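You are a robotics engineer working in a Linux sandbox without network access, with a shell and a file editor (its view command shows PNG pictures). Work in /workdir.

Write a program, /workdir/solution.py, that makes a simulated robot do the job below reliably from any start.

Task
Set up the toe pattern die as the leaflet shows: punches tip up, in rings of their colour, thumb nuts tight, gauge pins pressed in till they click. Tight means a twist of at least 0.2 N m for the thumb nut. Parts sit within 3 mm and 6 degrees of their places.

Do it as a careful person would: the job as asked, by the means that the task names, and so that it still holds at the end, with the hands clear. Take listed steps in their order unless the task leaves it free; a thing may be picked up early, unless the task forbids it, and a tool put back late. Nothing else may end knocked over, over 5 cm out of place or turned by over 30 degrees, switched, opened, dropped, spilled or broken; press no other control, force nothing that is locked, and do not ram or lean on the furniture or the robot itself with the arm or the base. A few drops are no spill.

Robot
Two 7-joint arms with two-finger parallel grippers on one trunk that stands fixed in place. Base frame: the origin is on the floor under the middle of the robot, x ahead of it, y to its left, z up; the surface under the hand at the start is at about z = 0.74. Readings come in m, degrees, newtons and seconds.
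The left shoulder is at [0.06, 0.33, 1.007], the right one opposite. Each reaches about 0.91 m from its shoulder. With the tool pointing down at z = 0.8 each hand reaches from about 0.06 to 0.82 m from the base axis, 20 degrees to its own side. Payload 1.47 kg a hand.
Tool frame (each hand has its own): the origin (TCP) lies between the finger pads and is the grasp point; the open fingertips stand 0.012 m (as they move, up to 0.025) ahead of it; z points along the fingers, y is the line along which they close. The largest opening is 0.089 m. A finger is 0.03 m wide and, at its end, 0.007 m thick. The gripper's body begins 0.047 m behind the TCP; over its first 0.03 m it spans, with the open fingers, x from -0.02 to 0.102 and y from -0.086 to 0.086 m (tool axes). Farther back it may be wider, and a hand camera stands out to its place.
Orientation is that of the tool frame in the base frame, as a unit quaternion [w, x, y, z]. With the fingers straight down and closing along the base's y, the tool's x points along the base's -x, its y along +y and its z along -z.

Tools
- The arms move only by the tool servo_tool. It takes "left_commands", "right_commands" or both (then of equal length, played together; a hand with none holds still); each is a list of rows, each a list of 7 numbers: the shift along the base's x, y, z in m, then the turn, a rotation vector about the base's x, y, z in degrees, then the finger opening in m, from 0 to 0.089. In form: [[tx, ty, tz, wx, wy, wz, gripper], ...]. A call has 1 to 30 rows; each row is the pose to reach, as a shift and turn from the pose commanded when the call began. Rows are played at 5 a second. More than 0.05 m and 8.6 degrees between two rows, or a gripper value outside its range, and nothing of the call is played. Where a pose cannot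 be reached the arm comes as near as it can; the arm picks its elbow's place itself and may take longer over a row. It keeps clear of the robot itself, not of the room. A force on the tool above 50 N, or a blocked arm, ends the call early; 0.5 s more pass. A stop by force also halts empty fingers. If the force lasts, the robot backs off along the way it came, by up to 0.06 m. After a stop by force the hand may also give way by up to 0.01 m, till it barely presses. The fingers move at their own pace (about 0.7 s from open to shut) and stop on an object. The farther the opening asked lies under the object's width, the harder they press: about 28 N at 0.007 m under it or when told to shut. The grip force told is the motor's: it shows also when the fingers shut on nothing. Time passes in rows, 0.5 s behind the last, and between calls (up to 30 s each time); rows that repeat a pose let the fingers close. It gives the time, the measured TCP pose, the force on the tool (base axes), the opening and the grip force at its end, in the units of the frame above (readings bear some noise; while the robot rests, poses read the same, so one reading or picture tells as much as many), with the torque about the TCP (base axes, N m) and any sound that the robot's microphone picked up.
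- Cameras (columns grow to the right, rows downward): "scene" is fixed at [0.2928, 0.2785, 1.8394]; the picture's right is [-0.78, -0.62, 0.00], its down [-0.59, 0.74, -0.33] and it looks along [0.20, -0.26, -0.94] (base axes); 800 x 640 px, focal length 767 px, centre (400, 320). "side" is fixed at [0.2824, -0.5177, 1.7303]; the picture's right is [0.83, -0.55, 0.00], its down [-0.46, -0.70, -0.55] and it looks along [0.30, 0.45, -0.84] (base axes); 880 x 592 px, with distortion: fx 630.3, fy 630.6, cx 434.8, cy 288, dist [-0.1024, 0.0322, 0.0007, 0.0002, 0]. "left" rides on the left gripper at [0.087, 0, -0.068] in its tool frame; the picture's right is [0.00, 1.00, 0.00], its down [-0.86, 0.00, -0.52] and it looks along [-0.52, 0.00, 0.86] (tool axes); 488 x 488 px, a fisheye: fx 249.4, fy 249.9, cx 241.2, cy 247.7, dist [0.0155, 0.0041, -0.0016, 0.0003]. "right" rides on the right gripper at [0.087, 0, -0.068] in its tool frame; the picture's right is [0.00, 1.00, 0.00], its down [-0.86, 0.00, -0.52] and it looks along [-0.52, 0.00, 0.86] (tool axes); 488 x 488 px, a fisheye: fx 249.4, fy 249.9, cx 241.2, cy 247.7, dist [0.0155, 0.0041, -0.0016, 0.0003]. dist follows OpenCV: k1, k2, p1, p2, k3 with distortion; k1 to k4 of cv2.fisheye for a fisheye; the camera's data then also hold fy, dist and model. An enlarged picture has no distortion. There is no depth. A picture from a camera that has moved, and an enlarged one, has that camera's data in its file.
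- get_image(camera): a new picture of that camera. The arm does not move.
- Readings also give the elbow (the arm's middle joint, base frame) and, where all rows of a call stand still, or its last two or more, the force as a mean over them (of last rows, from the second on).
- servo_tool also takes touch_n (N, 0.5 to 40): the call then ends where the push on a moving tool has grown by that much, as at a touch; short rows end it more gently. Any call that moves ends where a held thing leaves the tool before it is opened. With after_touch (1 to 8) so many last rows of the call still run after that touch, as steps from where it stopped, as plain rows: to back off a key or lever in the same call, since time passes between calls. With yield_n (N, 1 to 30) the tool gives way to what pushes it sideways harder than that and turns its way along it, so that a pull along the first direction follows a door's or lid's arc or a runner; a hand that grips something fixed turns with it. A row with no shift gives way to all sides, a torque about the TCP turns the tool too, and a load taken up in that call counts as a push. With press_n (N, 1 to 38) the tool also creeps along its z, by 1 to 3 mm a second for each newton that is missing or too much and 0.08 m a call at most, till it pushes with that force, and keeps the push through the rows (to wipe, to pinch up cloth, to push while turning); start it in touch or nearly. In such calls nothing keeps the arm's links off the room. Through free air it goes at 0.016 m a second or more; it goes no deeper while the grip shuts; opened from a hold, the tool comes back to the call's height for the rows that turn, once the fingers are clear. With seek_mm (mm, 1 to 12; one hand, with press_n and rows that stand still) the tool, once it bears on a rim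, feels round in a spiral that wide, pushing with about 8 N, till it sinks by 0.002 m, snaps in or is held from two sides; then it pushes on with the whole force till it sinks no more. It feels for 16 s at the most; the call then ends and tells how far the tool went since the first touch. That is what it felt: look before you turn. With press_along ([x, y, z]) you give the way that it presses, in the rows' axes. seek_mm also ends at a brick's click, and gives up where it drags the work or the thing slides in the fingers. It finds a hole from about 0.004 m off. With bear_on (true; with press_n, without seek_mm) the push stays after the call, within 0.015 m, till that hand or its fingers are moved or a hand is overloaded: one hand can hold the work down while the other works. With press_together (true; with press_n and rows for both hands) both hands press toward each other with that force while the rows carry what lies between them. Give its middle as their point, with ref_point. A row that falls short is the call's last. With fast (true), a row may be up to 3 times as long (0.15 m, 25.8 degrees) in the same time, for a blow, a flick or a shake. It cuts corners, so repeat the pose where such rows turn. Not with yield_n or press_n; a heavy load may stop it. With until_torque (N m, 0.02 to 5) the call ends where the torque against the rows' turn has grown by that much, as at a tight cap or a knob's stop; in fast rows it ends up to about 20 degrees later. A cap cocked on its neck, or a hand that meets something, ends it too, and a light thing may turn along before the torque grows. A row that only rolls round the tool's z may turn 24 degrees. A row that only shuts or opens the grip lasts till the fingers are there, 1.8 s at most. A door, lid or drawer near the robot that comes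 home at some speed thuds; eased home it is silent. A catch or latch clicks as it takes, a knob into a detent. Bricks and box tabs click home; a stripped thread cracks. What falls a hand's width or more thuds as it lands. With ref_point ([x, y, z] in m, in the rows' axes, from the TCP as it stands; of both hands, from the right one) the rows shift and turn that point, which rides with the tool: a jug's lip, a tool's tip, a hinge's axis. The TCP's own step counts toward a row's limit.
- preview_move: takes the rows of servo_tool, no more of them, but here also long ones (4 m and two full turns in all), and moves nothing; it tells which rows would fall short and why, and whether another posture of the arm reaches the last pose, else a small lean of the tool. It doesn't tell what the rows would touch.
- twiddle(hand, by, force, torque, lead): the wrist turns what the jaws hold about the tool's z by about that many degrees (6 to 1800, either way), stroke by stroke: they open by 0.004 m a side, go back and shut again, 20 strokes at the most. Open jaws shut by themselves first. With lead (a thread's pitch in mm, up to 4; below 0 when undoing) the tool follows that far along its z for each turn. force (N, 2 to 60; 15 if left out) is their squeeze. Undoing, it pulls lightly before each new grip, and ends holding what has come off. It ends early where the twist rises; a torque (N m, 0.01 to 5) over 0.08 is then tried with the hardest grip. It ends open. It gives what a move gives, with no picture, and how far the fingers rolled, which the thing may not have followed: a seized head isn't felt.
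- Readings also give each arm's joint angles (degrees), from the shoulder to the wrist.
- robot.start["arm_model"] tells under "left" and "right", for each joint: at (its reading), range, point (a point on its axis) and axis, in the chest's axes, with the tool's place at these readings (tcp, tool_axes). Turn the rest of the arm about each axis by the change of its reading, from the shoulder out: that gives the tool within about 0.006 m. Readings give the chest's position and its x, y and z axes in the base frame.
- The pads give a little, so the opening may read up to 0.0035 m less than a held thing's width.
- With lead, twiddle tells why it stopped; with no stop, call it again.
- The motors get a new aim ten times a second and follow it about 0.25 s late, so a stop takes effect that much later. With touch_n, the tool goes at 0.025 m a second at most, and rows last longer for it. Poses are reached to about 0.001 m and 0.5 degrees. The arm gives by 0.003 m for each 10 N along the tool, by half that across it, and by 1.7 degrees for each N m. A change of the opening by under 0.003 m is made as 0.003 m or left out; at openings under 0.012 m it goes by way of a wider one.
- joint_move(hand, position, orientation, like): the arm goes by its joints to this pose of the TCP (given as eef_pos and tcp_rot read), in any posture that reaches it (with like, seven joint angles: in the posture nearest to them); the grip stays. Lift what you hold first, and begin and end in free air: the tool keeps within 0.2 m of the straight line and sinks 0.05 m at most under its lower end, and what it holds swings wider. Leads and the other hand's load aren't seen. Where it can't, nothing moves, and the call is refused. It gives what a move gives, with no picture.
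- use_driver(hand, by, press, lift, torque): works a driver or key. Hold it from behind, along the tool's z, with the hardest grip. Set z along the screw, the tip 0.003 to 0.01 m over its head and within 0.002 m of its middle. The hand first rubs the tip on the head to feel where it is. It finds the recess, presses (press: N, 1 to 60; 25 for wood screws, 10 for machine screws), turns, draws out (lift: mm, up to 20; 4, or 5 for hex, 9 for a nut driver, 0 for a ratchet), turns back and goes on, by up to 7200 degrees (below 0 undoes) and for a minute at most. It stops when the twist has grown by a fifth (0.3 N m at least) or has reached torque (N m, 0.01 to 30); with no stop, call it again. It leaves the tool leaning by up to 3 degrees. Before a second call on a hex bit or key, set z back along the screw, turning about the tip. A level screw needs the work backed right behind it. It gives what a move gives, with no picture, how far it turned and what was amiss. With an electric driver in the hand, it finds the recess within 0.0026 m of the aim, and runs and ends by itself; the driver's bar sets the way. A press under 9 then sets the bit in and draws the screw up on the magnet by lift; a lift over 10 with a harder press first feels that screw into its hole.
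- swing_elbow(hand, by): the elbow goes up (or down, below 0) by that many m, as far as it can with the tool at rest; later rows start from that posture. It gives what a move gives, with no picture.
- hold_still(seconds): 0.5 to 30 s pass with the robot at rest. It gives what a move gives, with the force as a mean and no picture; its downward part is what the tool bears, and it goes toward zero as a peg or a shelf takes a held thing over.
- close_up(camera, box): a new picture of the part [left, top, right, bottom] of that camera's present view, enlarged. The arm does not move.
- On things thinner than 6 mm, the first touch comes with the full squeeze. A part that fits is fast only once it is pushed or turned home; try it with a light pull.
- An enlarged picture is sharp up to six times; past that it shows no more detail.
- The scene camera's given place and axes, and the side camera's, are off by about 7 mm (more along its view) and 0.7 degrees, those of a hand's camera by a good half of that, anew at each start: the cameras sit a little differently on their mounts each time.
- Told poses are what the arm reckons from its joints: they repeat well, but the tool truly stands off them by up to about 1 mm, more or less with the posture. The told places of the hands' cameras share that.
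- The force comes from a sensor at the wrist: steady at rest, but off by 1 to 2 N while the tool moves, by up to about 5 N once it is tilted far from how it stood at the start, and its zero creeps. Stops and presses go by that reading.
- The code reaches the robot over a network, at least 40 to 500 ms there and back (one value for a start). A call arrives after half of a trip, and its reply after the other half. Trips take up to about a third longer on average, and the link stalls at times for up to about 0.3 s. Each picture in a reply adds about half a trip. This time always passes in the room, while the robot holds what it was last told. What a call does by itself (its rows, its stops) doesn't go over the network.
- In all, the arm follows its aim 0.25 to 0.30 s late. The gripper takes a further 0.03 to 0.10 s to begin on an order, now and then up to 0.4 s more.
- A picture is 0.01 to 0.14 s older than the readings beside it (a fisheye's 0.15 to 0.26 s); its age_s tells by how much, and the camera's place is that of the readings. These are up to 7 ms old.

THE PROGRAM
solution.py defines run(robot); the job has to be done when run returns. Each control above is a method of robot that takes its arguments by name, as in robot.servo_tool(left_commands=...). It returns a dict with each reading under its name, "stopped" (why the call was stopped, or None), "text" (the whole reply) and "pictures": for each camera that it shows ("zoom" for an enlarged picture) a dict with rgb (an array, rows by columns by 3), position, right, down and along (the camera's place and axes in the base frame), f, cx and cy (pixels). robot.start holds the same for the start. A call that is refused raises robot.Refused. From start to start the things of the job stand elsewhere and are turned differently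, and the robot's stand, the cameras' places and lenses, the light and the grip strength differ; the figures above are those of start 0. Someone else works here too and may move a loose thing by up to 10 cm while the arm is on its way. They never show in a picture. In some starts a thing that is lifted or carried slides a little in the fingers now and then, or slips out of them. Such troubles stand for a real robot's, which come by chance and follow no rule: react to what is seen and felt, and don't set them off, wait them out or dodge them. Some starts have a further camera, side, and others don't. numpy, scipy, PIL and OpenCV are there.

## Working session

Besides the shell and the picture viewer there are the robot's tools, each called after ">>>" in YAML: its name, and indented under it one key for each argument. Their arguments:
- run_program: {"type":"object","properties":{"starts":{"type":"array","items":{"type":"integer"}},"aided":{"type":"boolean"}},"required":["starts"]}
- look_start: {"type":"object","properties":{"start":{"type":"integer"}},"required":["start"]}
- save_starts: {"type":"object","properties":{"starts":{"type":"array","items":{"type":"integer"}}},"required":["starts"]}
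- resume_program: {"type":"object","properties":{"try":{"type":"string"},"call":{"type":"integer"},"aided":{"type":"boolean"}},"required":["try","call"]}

Start 0 reads:
time: 0.0
left_eef_pos: [0.3737, 0.1188, 1.1084]
left_tcp_rot: [0.0, -0.001, 1.0, 0.0]
left_wrist_force: [0.0, 0.0, 0.0]
left_torque: [0.0, 0.0, 0.0]
left_finger_gap: 0.0888
left_finger_force: 0.1
left_joint angles: [60.4, -20.5, -21.1, 112.6, -7.3, 86.6, -138.9]
left_elbow: [0.048, 0.3892, 1.299]
right_eef_pos: [0.3988, -0.3163, 1.0476]
right_tcp_rot: [-0.001, 0.001, 1.0, 0.0]
right_wrist_force: [0.0, 0.0, 0.0]
right_torque: [0.0, 0.0, 0.0]
right_finger_gap: 0.0888
right_finger_force: 0.1
right_joint angles: [61.1, -41.1, -42.5, 128.0, -26.4, 85.4, -151.1]
right_elbow: [0.0121, -0.4899, 1.253]
chest position: [-0.0001, 0.0001, 1.007]
chest axes: [[1.0, -0.0002, 0.0], [0.0002, 1.0, 0.0], [0.0, 0.0, 1.0]]
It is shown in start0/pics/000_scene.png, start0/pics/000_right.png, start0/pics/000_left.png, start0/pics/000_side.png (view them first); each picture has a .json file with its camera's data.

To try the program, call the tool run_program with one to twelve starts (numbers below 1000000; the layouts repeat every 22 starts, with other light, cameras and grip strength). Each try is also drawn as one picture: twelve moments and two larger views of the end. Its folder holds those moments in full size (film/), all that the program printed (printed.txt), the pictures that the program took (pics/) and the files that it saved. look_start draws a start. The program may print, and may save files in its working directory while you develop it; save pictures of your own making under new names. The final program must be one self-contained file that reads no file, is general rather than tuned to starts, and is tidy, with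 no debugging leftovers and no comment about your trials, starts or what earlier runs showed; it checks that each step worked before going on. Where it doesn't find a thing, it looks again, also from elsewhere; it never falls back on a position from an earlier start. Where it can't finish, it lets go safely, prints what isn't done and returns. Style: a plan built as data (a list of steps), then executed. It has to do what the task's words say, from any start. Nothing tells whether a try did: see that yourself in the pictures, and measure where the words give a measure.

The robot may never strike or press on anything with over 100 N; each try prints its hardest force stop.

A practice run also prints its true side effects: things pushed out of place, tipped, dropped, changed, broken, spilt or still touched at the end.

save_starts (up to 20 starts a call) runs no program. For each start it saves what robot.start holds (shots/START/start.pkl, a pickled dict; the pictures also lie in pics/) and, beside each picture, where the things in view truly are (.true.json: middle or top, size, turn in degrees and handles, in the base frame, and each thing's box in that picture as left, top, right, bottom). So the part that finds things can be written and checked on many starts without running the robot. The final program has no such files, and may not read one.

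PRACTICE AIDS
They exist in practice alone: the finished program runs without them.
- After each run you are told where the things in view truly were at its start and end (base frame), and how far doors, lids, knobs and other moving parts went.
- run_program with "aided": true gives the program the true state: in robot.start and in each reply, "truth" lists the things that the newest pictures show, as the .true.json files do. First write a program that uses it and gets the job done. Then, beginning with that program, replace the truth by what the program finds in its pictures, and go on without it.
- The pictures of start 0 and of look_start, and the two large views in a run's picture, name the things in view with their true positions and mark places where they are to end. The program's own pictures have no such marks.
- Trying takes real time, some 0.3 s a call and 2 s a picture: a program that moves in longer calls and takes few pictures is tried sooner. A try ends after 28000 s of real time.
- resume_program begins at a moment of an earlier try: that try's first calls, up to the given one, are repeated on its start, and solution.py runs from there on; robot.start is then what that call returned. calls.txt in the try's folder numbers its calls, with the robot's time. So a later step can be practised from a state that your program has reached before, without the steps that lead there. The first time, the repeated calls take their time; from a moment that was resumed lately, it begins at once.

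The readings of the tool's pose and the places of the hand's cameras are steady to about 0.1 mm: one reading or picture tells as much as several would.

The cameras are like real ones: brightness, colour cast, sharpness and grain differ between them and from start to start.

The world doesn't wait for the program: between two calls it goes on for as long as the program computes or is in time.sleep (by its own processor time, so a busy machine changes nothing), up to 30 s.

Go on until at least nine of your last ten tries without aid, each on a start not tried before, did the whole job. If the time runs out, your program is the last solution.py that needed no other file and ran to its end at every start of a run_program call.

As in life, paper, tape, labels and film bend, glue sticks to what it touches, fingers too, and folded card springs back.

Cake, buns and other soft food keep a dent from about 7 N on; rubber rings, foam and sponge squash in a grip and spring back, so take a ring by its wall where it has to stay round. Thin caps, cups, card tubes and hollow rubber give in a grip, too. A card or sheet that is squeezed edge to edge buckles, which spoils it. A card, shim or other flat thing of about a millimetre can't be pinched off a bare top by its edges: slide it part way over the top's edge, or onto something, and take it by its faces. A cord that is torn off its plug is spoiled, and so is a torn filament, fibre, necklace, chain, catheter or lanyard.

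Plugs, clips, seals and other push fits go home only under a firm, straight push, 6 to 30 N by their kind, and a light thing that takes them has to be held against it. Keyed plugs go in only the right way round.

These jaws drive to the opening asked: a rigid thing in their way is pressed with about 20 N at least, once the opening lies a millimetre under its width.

```bash
cd /workdir; ls -laR . | head -50; for f in start0/pics/*.json; do echo $f; cat $f; echo; done; nproc; free -g; python3 -c "import cv2, numpy, scipy; print(cv2.__version__, numpy.__version__, scipy.__version__)"
```

```text
.:
total 16
drwxr-xr-x  4 agent agent 4096 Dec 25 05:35 .
drwxr-xr-x 22 root  root  4096 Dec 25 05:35 ..
drwxr-xr-x  2 agent agent 4096 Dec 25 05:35 pics
drwxr-xr-x  3 agent agent 4096 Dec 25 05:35 start0

./pics:
total 8
drwxr-xr-x 2 agent agent 4096 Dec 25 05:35 .
drwxr-xr-x 4 agent agent 4096 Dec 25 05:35 ..

./start0:
total 12
drwxr-xr-x 3 agent agent 4096 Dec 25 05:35 .
drwxr-xr-x 4 agent agent 4096 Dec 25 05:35 ..
drwxr-xr-x 2 agent agent 4096 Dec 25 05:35 pics

./start0/pics:
total 2116
drwxr-xr-x 2 agent agent   4096 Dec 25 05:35 .
drwxr-xr-x 3 agent agent   4096 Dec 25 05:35 ..
-rw-r--r-- 1 agent agent    270 Jan  1  1970 000_left.json
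-rw-r--r-- 1 agent agent 325515 Jan  1  1970 000_left.png
-rw-r--r-- 1 agent agent    274 Jan  1  1970 000_right.json
-rw-r--r-- 1 agent agent 291105 Jan  1  1970 000_right.png
-rw-r--r-- 1 agent agent    197 Jan  1  1970 000_scene.json
-rw-r--r-- 1 agent agent 722915 Jan  1  1970 000_scene.png
-rw-r--r-- 1 agent agent    277 Jan  1  1970 000_side.json
-rw-r--r-- 1 agent agent 792979 Jan  1  1970 000_side.png
start0/pics/000_left.json
{"position": [0.2866, 0.1184, 1.1763], "right": [-0.0019, 1.0, -0.0009], "down": [0.8554, 0.0021, 0.518], "along": [0.518, 0.0002, -0.8554], "f": 249.4, "cx": 241.2, "cy": 247.7, "fy": 249.9, "dist": [0.0155, 0.0041, -0.0016, 0.0003], "model": "fisheye", "age_s": 0.184}
start0/pics/000_right.json
{"position": [0.3129, -0.3153, 1.1161], "right": [0.0017, 1.0, -0.0005], "down": [0.8564, -0.0012, 0.5163], "along": [0.5163, -0.0013, -0.8564], "f": 249.4, "cx": 241.2, "cy": 247.7, "fy": 249.9, "dist": [0.0155, 0.0041, -0.0016, 0.0003], "model": "fisheye", "age_s": 0.198}
start0/pics/000_scene.json
{"position": [0.2928, 0.2785, 1.8394], "right": [-0.782, -0.6233, 0.0], "down": [-0.5886, 0.7385, -0.3289], "along": [0.205, -0.2572, -0.9444], "f": 767.1, "cx": 400.0, "cy": 320.0, "age_s": 0.077}
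start0/pics/000_side.json
{"position": [0.2824, -0.5177, 1.7303], "right": [0.8319, -0.5549, 0.0], "down": [-0.4648, -0.6968, -0.5463], "along": [0.3031, 0.4545, -0.8376], "f": 630.3, "cx": 434.8, "cy": 288.0, "fy": 630.6, "dist": [-0.1024, 0.0322, 0.0007, 0.0002, 0], "model": "radial", "age_s": 0.051}
2
               total        used        free      shared  buff/cache   available
Mem:               3           0           3           0           0           3
Swap:              0           0           0
4.12.0 2.3.5 1.16.1
```

View /workdir/start0/pics/000_scene.png

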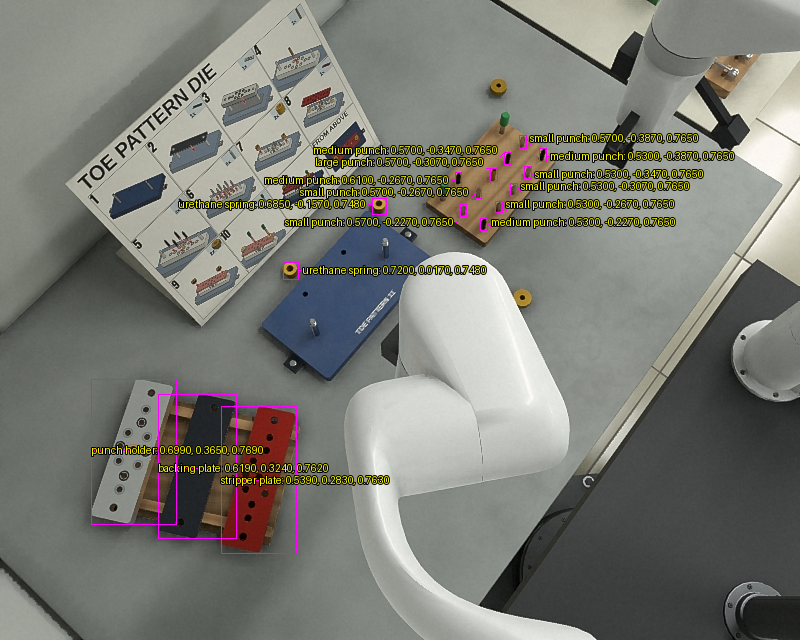

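View /workdir/start0/pics/000_right.png

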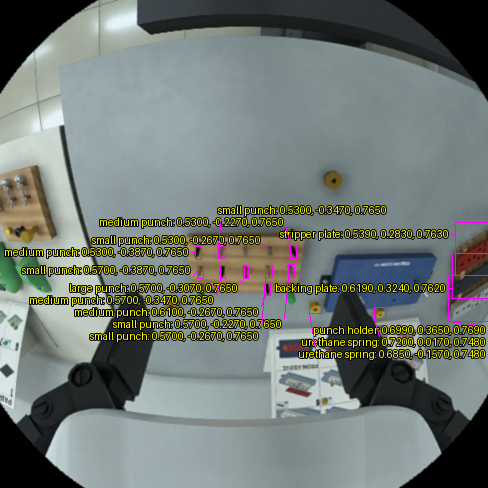

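View /workdir/start0/pics/000_left.png

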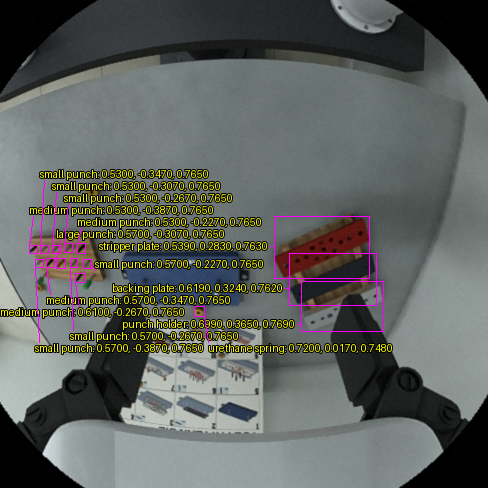

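View /workdir/start0/pics/000_side.png

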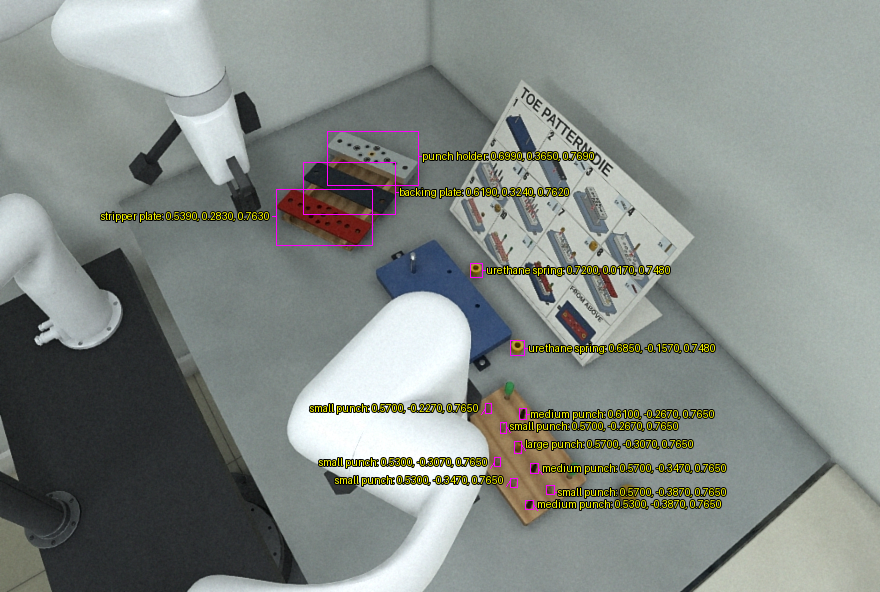

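>>> save_starts:
  starts: [0,1,2,3,4,5,6,7,8,9,10,11]

```text
shots/0: start.pkl, pics/000_scene.true.json, pics/000_right.true.json, pics/000_left.true.json, pics/000_side.true.json
shots/1: start.pkl, pics/000_scene.true.json, pics/000_right.true.json, pics/000_left.true.json, pics/000_side.true.json
shots/2: start.pkl, pics/000_scene.true.json, pics/000_right.true.json, pics/000_left.true.json, pics/000_side.true.json
shots/3: start.pkl, pics/000_scene.true.json, pics/000_right.true.json, pics/000_left.true.json, pics/000_side.true.json
shots/4: start.pkl, pics/000_scene.true.json, pics/000_right.true.json, pics/000_left.true.json, pics/000_side.true.json
shots/5: start.pkl, pics/000_scene.true.json, pics/000_right.true.json, pics/000_left.true.json, pics/000_side.true.json
shots/6: start.pkl, pics/000_scene.true.json, pics/000_right.true.json, pics/000_left.true.json, pics/000_side.true.json
shots/7: start.pkl, pics/000_scene.true.json, pics/000_right.true.json, pics/000_left.true.json, pics/000_side.true.json
shots/8: start.pkl, pics/000_scene.true.json, pics/000_right.true.json, pics/000_left.true.json, pics/000_side.true.json
shots/9: start.pkl, pics/000_scene.true.json, pics/000_right.true.json, pics/000_left.true.json, pics/000_side.true.json
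shots/10: start.pkl, pics/000_scene.true.json, pics/000_right.true.json, pics/000_left.true.json, pics/000_side.true.json
shots/11: start.pkl, pics/000_scene.true.json, pics/000_right.true.json, pics/000_left.true.json, pics/000_side.true.json
```

```bash
cd /workdir; ls -R shots | head -40; cat shots/0/pics/*scene.true.json; python3 -c "
import pickle
d=pickle.load(open('shots/0/start.pkl','rb'))
for k,v in d.items():
    if k=='pictures':
        for c,p in v.items(): print(c,{a:(b if a!='rgb' else b.shape) for a,b in p.items()})
    else: print(k,':',v)
"
```

```text
shots:
0
1
10
11
2
3
4
5
6
7
8
9

shots/0:
pics
start.pkl

shots/0/pics:
000_left.json
000_left.png
000_left.true.json
000_right.json
000_right.png
000_right.true.json
000_scene.json
000_scene.png
000_scene.true.json
000_side.json
000_side.png
000_side.true.json

shots/1:
pics
start.pkl

shots/1/pics:
000_left.json
000_left.png
000_left.true.json
{"time_s": 0.0, "things": [{"name": "backing plate", "centre": [0.619, 0.324, 0.762], "size": [0.196, 0.056, 0.004], "yaw": -63.0, "tilt": 0, "foot_top_z": [0.76, 0.764], "box": [158, 394, 236, 538]}, {"name": "punch holder", "centre": [0.699, 0.365, 0.769], "size": [0.196, 0.056, 0.018], "yaw": -63.0, "tilt": 0, "foot_top_z": [0.76, 0.778], "box": [91, 379, 176, 524]}, {"name": "stripper plate", "centre": [0.539, 0.283, 0.763], "size": [0.196, 0.056, 0.006], "yaw": -63.0, "tilt": 0, "foot_top_z": [0.76, 0.766], "box": [221, 406, 296, 553]}, {"name": "large punch", "centre": [0.57, -0.307, 0.765], "size": [0.008, 0.008, 0.04], "yaw": -90.0, "tilt": 0, "foot_top_z": [0.745, 0.785], "box": [490, 168, 497, 181]}, {"name": "medium punch", "centre": [0.53, -0.227, 0.765], "size": [0.008, 0.008, 0.04], "yaw": -90.0, "tilt": 0, "foot_top_z": [0.745, 0.785], "box": [480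, 218, 487, 230]}, {"name": "medium punch", "centre": [0.57, -0.347, 0.765], "size": [0.008, 0.008, 0.04], "yaw": -90.0, "tilt": 0, "foot_top_z": [0.745, 0.785], "box": [504, 152, 511, 164]}, {"name": "medium punch", "centre": [0.61, -0.267, 0.765], "size": [0.008, 0.008, 0.04], "yaw": -90.0, "tilt": 0, "foot_top_z": [0.745, 0.785], "box": [455, 172, 461, 185]}, {"name": "medium punch", "centre": [0.53, -0.387, 0.765], "size": [0.008, 0.008, 0.04], "yaw": -90.0, "tilt": 0, "foot_top_z": [0.745, 0.785], "box": [539, 148, 546, 161]}, {"name": "small punch", "centre": [0.53, -0.267, 0.765], "size": [0.008, 0.008, 0.04], "yaw": -90.0, "tilt": 0, "foot_top_z": [0.745, 0.785], "box": [495, 201, 502, 212]}, {"name": "small punch", "centre": [0.53, -0.307, 0.765], "size": [0.008, 0.008, 0.04], "yaw": -90.0, "tilt": 0, "foot_top_z": [0.745, 0.785], "box": [510, 183, 517, 195]}, {"name": "small punch", "centre": [0.53, -0.347, 0.765], "size": [0.008, 0.008, 0.04], "yaw": -90.0, "tilt": 0, "foot_top_z": [0.745, 0.785], "box": [524, 166, 531, 178]}, {"name": "small punch", "centre": [0.57, -0.227, 0.765], "size": [0.008, 0.008, 0.04], "yaw": -90.0, "tilt": 0, "foot_top_z": [0.745, 0.785], "box": [460, 204, 466, 216]}, {"name": "small punch", "centre": [0.57, -0.267, 0.765], "size": [0.008, 0.008, 0.04], "yaw": -90.0, "tilt": 0, "foot_top_z": [0.745, 0.785], "box": [475, 187, 481, 198]}, {"name": "small punch", "centre": [0.57, -0.387, 0.765], "size": [0.008, 0.008, 0.04], "yaw": -90.0, "tilt": 0, "foot_top_z": [0.745, 0.785], "box": [519, 135, 526, 148]}, {"name": "urethane spring", "centre": [0.72, 0.017, 0.748], "size": [0.021, 0.021, 0.016], "yaw": 61.0, "tilt": 0, "foot_top_z": [0.74, 0.756], "box": [283, 262, 298, 279]}, {"name": "urethane spring", "centre": [0.685, -0.157, 0.748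], "size": [0.021, 0.021, 0.016], "yaw": 120.0, "tilt": 0, "foot_top_z": [0.74, 0.756], "box": [372, 198, 386, 214]}]}stopped : None
text : time: 0.0
left_eef_pos: [0.3737, 0.1188, 1.1084]
left_tcp_rot: [0.0, -0.001, 1.0, 0.0]
left_wrist_force: [0.0, 0.0, 0.0]
left_torque: [0.0, 0.0, 0.0]
left_finger_gap: 0.0888
left_finger_force: 0.1
left_joint angles: [60.4, -20.5, -21.1, 112.6, -7.3, 86.6, -138.9]
left_elbow: [0.048, 0.3892, 1.299]
right_eef_pos: [0.3988, -0.3163, 1.0476]
right_tcp_rot: [-0.001, 0.001, 1.0, 0.0]
right_wrist_force: [0.0, 0.0, 0.0]
right_torque: [0.0, 0.0, 0.0]
right_finger_gap: 0.0888
right_finger_force: 0.1
right_joint angles: [61.1, -41.1, -42.5, 128.0, -26.4, 85.4, -151.1]
right_elbow: [0.0121, -0.4899, 1.253]
chest position: [-0.0001, 0.0001, 1.007]
chest axes: [[1.0, -0.0002, 0.0], [0.0002, 1.0, 0.0], [0.0, 0.0, 1.0]]
time : 0.0
left_eef_pos : [0.3737, 0.1188, 1.1084]
left_tcp_rot : [0.0, -0.001, 1.0, 0.0]
left_wrist_force : [0.0, 0.0, 0.0]
left_torque : [0.0, 0.0, 0.0]
left_finger_gap : 0.0888
left_finger_force : 0.1
left_joint angles : [60.4, -20.5, -21.1, 112.6, -7.3, 86.6, -138.9]
left_elbow : [0.048, 0.3892, 1.299]
right_eef_pos : [0.3988, -0.3163, 1.0476]
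right_tcp_rot : [-0.001, 0.001, 1.0, 0.0]
right_wrist_force : [0.0, 0.0, 0.0]
right_torque : [0.0, 0.0, 0.0]
right_finger_gap : 0.0888
right_finger_force : 0.1
right_joint angles : [61.1, -41.1, -42.5, 128.0, -26.4, 85.4, -151.1]
right_elbow : [0.0121, -0.4899, 1.253]
chest position : [-0.0001, 0.0001, 1.007]
chest axes : [[1.0, -0.0002, 0.0], [0.0002, 1.0, 0.0], [0.0, 0.0, 1.0]]
scene {'position': array([0.2928, 0.2785, 1.8394]), 'right': array([-0.782 , -0.6233,  0.    ]), 'down': array([-0.5886,  0.7385, -0.3289]), 'along': array([ 0.205 , -0.2572, -0.9444]), 'f': 767.1, 'cx': 400.0, 'cy': 320.0, 'age_s': 0.077, 'rgb': (640, 800, 3)}
right {'position': array([ 0.3129, -0.3153,  1.1161]), 'right': array([ 1.7e-03,  1.0e+00, -5.0e-04]), 'down': array([ 0.8564, -0.0012,  0.5163]), 'along': array([ 0.5163, -0.0013, -0.8564]), 'f': 249.4, 'cx': 241.2, 'cy': 247.7, 'fy': 249.9, 'dist': array([ 0.0155,  0.0041, -0.0016,  0.0003]), 'model': 'fisheye', 'age_s': 0.198, 'rgb': (488, 488, 3)}
left {'position': array([0.2866, 0.1184, 1.1763]), 'right': array([-1.9e-03,  1.0e+00, -9.0e-04]), 'down': array([0.8554, 0.0021, 0.518 ]), 'along': array([ 5.180e-01,  2.000e-04, -8.554e-01]), 'f': 249.4, 'cx': 241.2, 'cy': 247.7, 'fy': 249.9, 'dist': array([ 0.0155,  0.0041, -0.0016,  0.0003]), 'model': 'fisheye', 'age_s': 0.184, 'rgb': (488, 488, 3)}
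side {'position': array([ 0.2824, -0.5177,  1.7303]), 'right': array([ 0.8319, -0.5549,  0.    ]), 'down': array([-0.4648, -0.6968, -0.5463]), 'along': array([ 0.3031,  0.4545, -0.8376]), 'f': 630.3, 'cx': 434.8, 'cy': 288.0, 'fy': 630.6, 'dist': array([-0.1024,  0.0322,  0.0007,  0.0002,  0.    ]), 'model': 'radial', 'age_s': 0.051, 'rgb': (592, 880, 3)}
arm_model : {'left': {'at': [60.37, -20.49, -21.05, 112.62, -7.26, 86.6, -138.91], 'range': [[-175.0, 175.0], [-116.0, 118.0], [-175.0, 175.0], [-3.0, 181.0], [-175.0, 175.0], [-95.0, 178.0], [-175.0, 175.0]], 'point': [[0.06, 0.33, 0.0], [0.06, 0.33, 0.0], [0.0093, 0.4191, 0.2745], [0.0484, 0.3886, 0.2916], [0.3164, 0.1688, 0.3482], [0.3164, 0.1688, 0.3482], [0.3738, 0.119, 0.2512]], 'axis': [[0.0, 0.0, -1.0], [0.8693, 0.4944, 0.0], [0.173, -0.3042, -0.9368], [0.6448, 0.7539, -0.1257], [-0.7537, 0.6545, 0.0589], [0.6557, 0.755, 0.0005], [-0.0007, -0.0001, 1.0]], 'slides': [False, False, False, False, False, False, False], 'tcp': [0.3739, 0.119, 0.1014], 'tool_axes': [[-1.0, -0.002, -0.0007], [-0.002, 1.0, 0.0001], [0.0007, 0.0001, -1.0]]}, 'right': {'at': [61.12, -41.1, -42.46, 127.98, -26.39, 85.38, -151.05], 'range': [[-175.0, 175.0], [-116.0, 118.0], [-175.0, 175.0], [-3.0, 181.0], [-175.0, 175.0], [-95.0, 178.0], [-175.0, 175.0]], 'point': [[0.06, -0.33, 0.0], [0.06, -0.33, 0.0], [-0.033, -0.4986, 0.2208], [0.0121, -0.4902, 0.2463], [0.3327, -0.353, 0.2875], [0.3327, -0.353, 0.2875], [0.3991, -0.3163, 0.1904]], 'axis': [[0.0, 0.0, 1.0], [-0.8756, 0.483, 0.0], [-0.3175, -0.5756, 0.7536], [-0.4003, 0.8018, 0.4437], [0.8729, 0.481, -0.0815], [-0.4825, 0.8759, 0.0008], [-0.0012, 0.0003, -1.0]], 'slides': [False, False, False, False, False, False, False], 'tcp': [0.399, -0.3162, 0.0406], 'tool_axes': [[-1.0, 0.0017, 0.0012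], [0.0017, 1.0, 0.0003], [-0.0012, 0.0003, -1.0]]}}
```

>>> save_starts:
  starts: [12,13,14,15,16,17,18,19,20,21,22,23,24,25,26,27,28,29,30,31]

```text
shots/12: start.pkl, pics/000_scene.true.json, pics/000_right.true.json, pics/000_left.true.json, pics/000_side.true.json
shots/13: start.pkl, pics/000_scene.true.json, pics/000_right.true.json, pics/000_left.true.json, pics/000_side.true.json
shots/14: start.pkl, pics/000_scene.true.json, pics/000_right.true.json, pics/000_left.true.json, pics/000_side.true.json
shots/15: start.pkl, pics/000_scene.true.json, pics/000_right.true.json, pics/000_left.true.json, pics/000_side.true.json
shots/16: start.pkl, pics/000_scene.true.json, pics/000_right.true.json, pics/000_left.true.json, pics/000_side.true.json
shots/17: start.pkl, pics/000_scene.true.json, pics/000_right.true.json, pics/000_left.true.json, pics/000_side.true.json
shots/18: start.pkl, pics/000_scene.true.json, pics/000_right.true.json, pics/000_left.true.json, pics/000_side.true.json
shots/19: start.pkl, pics/000_scene.true.json, pics/000_right.true.json, pics/000_left.true.json, pics/000_side.true.json
shots/20: start.pkl, pics/000_scene.true.json, pics/000_right.true.json, pics/000_left.true.json, pics/000_side.true.json
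shots/21: start.pkl, pics/000_scene.true.json, pics/000_right.true.json, pics/000_left.true.json, pics/000_side.true.json
shots/22: start.pkl, pics/000_scene.true.json, pics/000_right.true.json, pics/000_left.true.json, pics/000_side.true.json
shots/23: start.pkl, pics/000_scene.true.json, pics/000_right.true.json, pics/000_left.true.json, pics/000_side.true.json
shots/24: start.pkl, pics/000_scene.true.json, pics/000_right.true.json, pics/000_left.true.json, pics/000_side.true.json
shots/25: start.pkl, pics/000_scene.true.json, pics/000_right.true.json, pics/000_left.true.json, pics/000_side.true.json
shots/26: start.pkl, pics/000_scene.true.json, pics/000_right.true.json, pics/000_left.true.json, pics/000_side.true.json
shots/27: start.pkl, pics/000_scene.true.json, pics/000_right.true.json, pics/000_left.true.json, pics/000_side.true.json
shots/28: start.pkl, pics/000_scene.true.json, pics/000_right.true.json, pics/000_left.true.json, pics/000_side.true.json
shots/29: start.pkl, pics/000_scene.true.json, pics/000_right.true.json, pics/000_left.true.json, pics/000_side.true.json
shots/30: start.pkl, pics/000_scene.true.json, pics/000_right.true.json, pics/000_left.true.json, pics/000_side.true.json
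shots/31: start.pkl, pics/000_scene.true.json, pics/000_right.true.json, pics/000_left.true.json, pics/000_side.true.json
```

```bash
cd /workdir; mkdir -p tmp; python3 -c "
import cv2, numpy as np
for k,(a,b) in enumerate([(0,6),(6,12),(12,18),(18,24)]):
    ims=[]
    for s in range(a,b):
        im=cv2.imread(f'shots/{s}/pics/000_scene.png'); 
        print(s,im.shape)
        im=cv2.resize(im,(660,528),interpolation=cv2.INTER_AREA)
        cv2.putText(im,str(s),(10,30),0,1,(0,0,255),2)
        ims.append(im)
    cv2.imwrite(f'tmp/m{k}.png',np.vstack([np.hstack(ims[:3]),np.hstack(ims[3:])]))
"; ls shots/*/pics/*side.png | wc -l
```

```text
0 (640, 800, 3)
1 (640, 800, 3)
2 (640, 800, 3)
3 (640, 800, 3)
4 (640, 800, 3)
5 (640, 800, 3)
6 (640, 800, 3)
7 (640, 800, 3)
8 (640, 800, 3)
9 (640, 800, 3)
10 (640, 800, 3)
11 (640, 800, 3)
12 (640, 800, 3)
13 (640, 800, 3)
14 (640, 800, 3)
15 (640, 800, 3)
16 (640, 800, 3)
17 (640, 800, 3)
18 (640, 800, 3)
19 (640, 800, 3)
20 (640, 800, 3)
21 (640, 800, 3)
22 (640, 800, 3)
23 (640, 800, 3)
32
```

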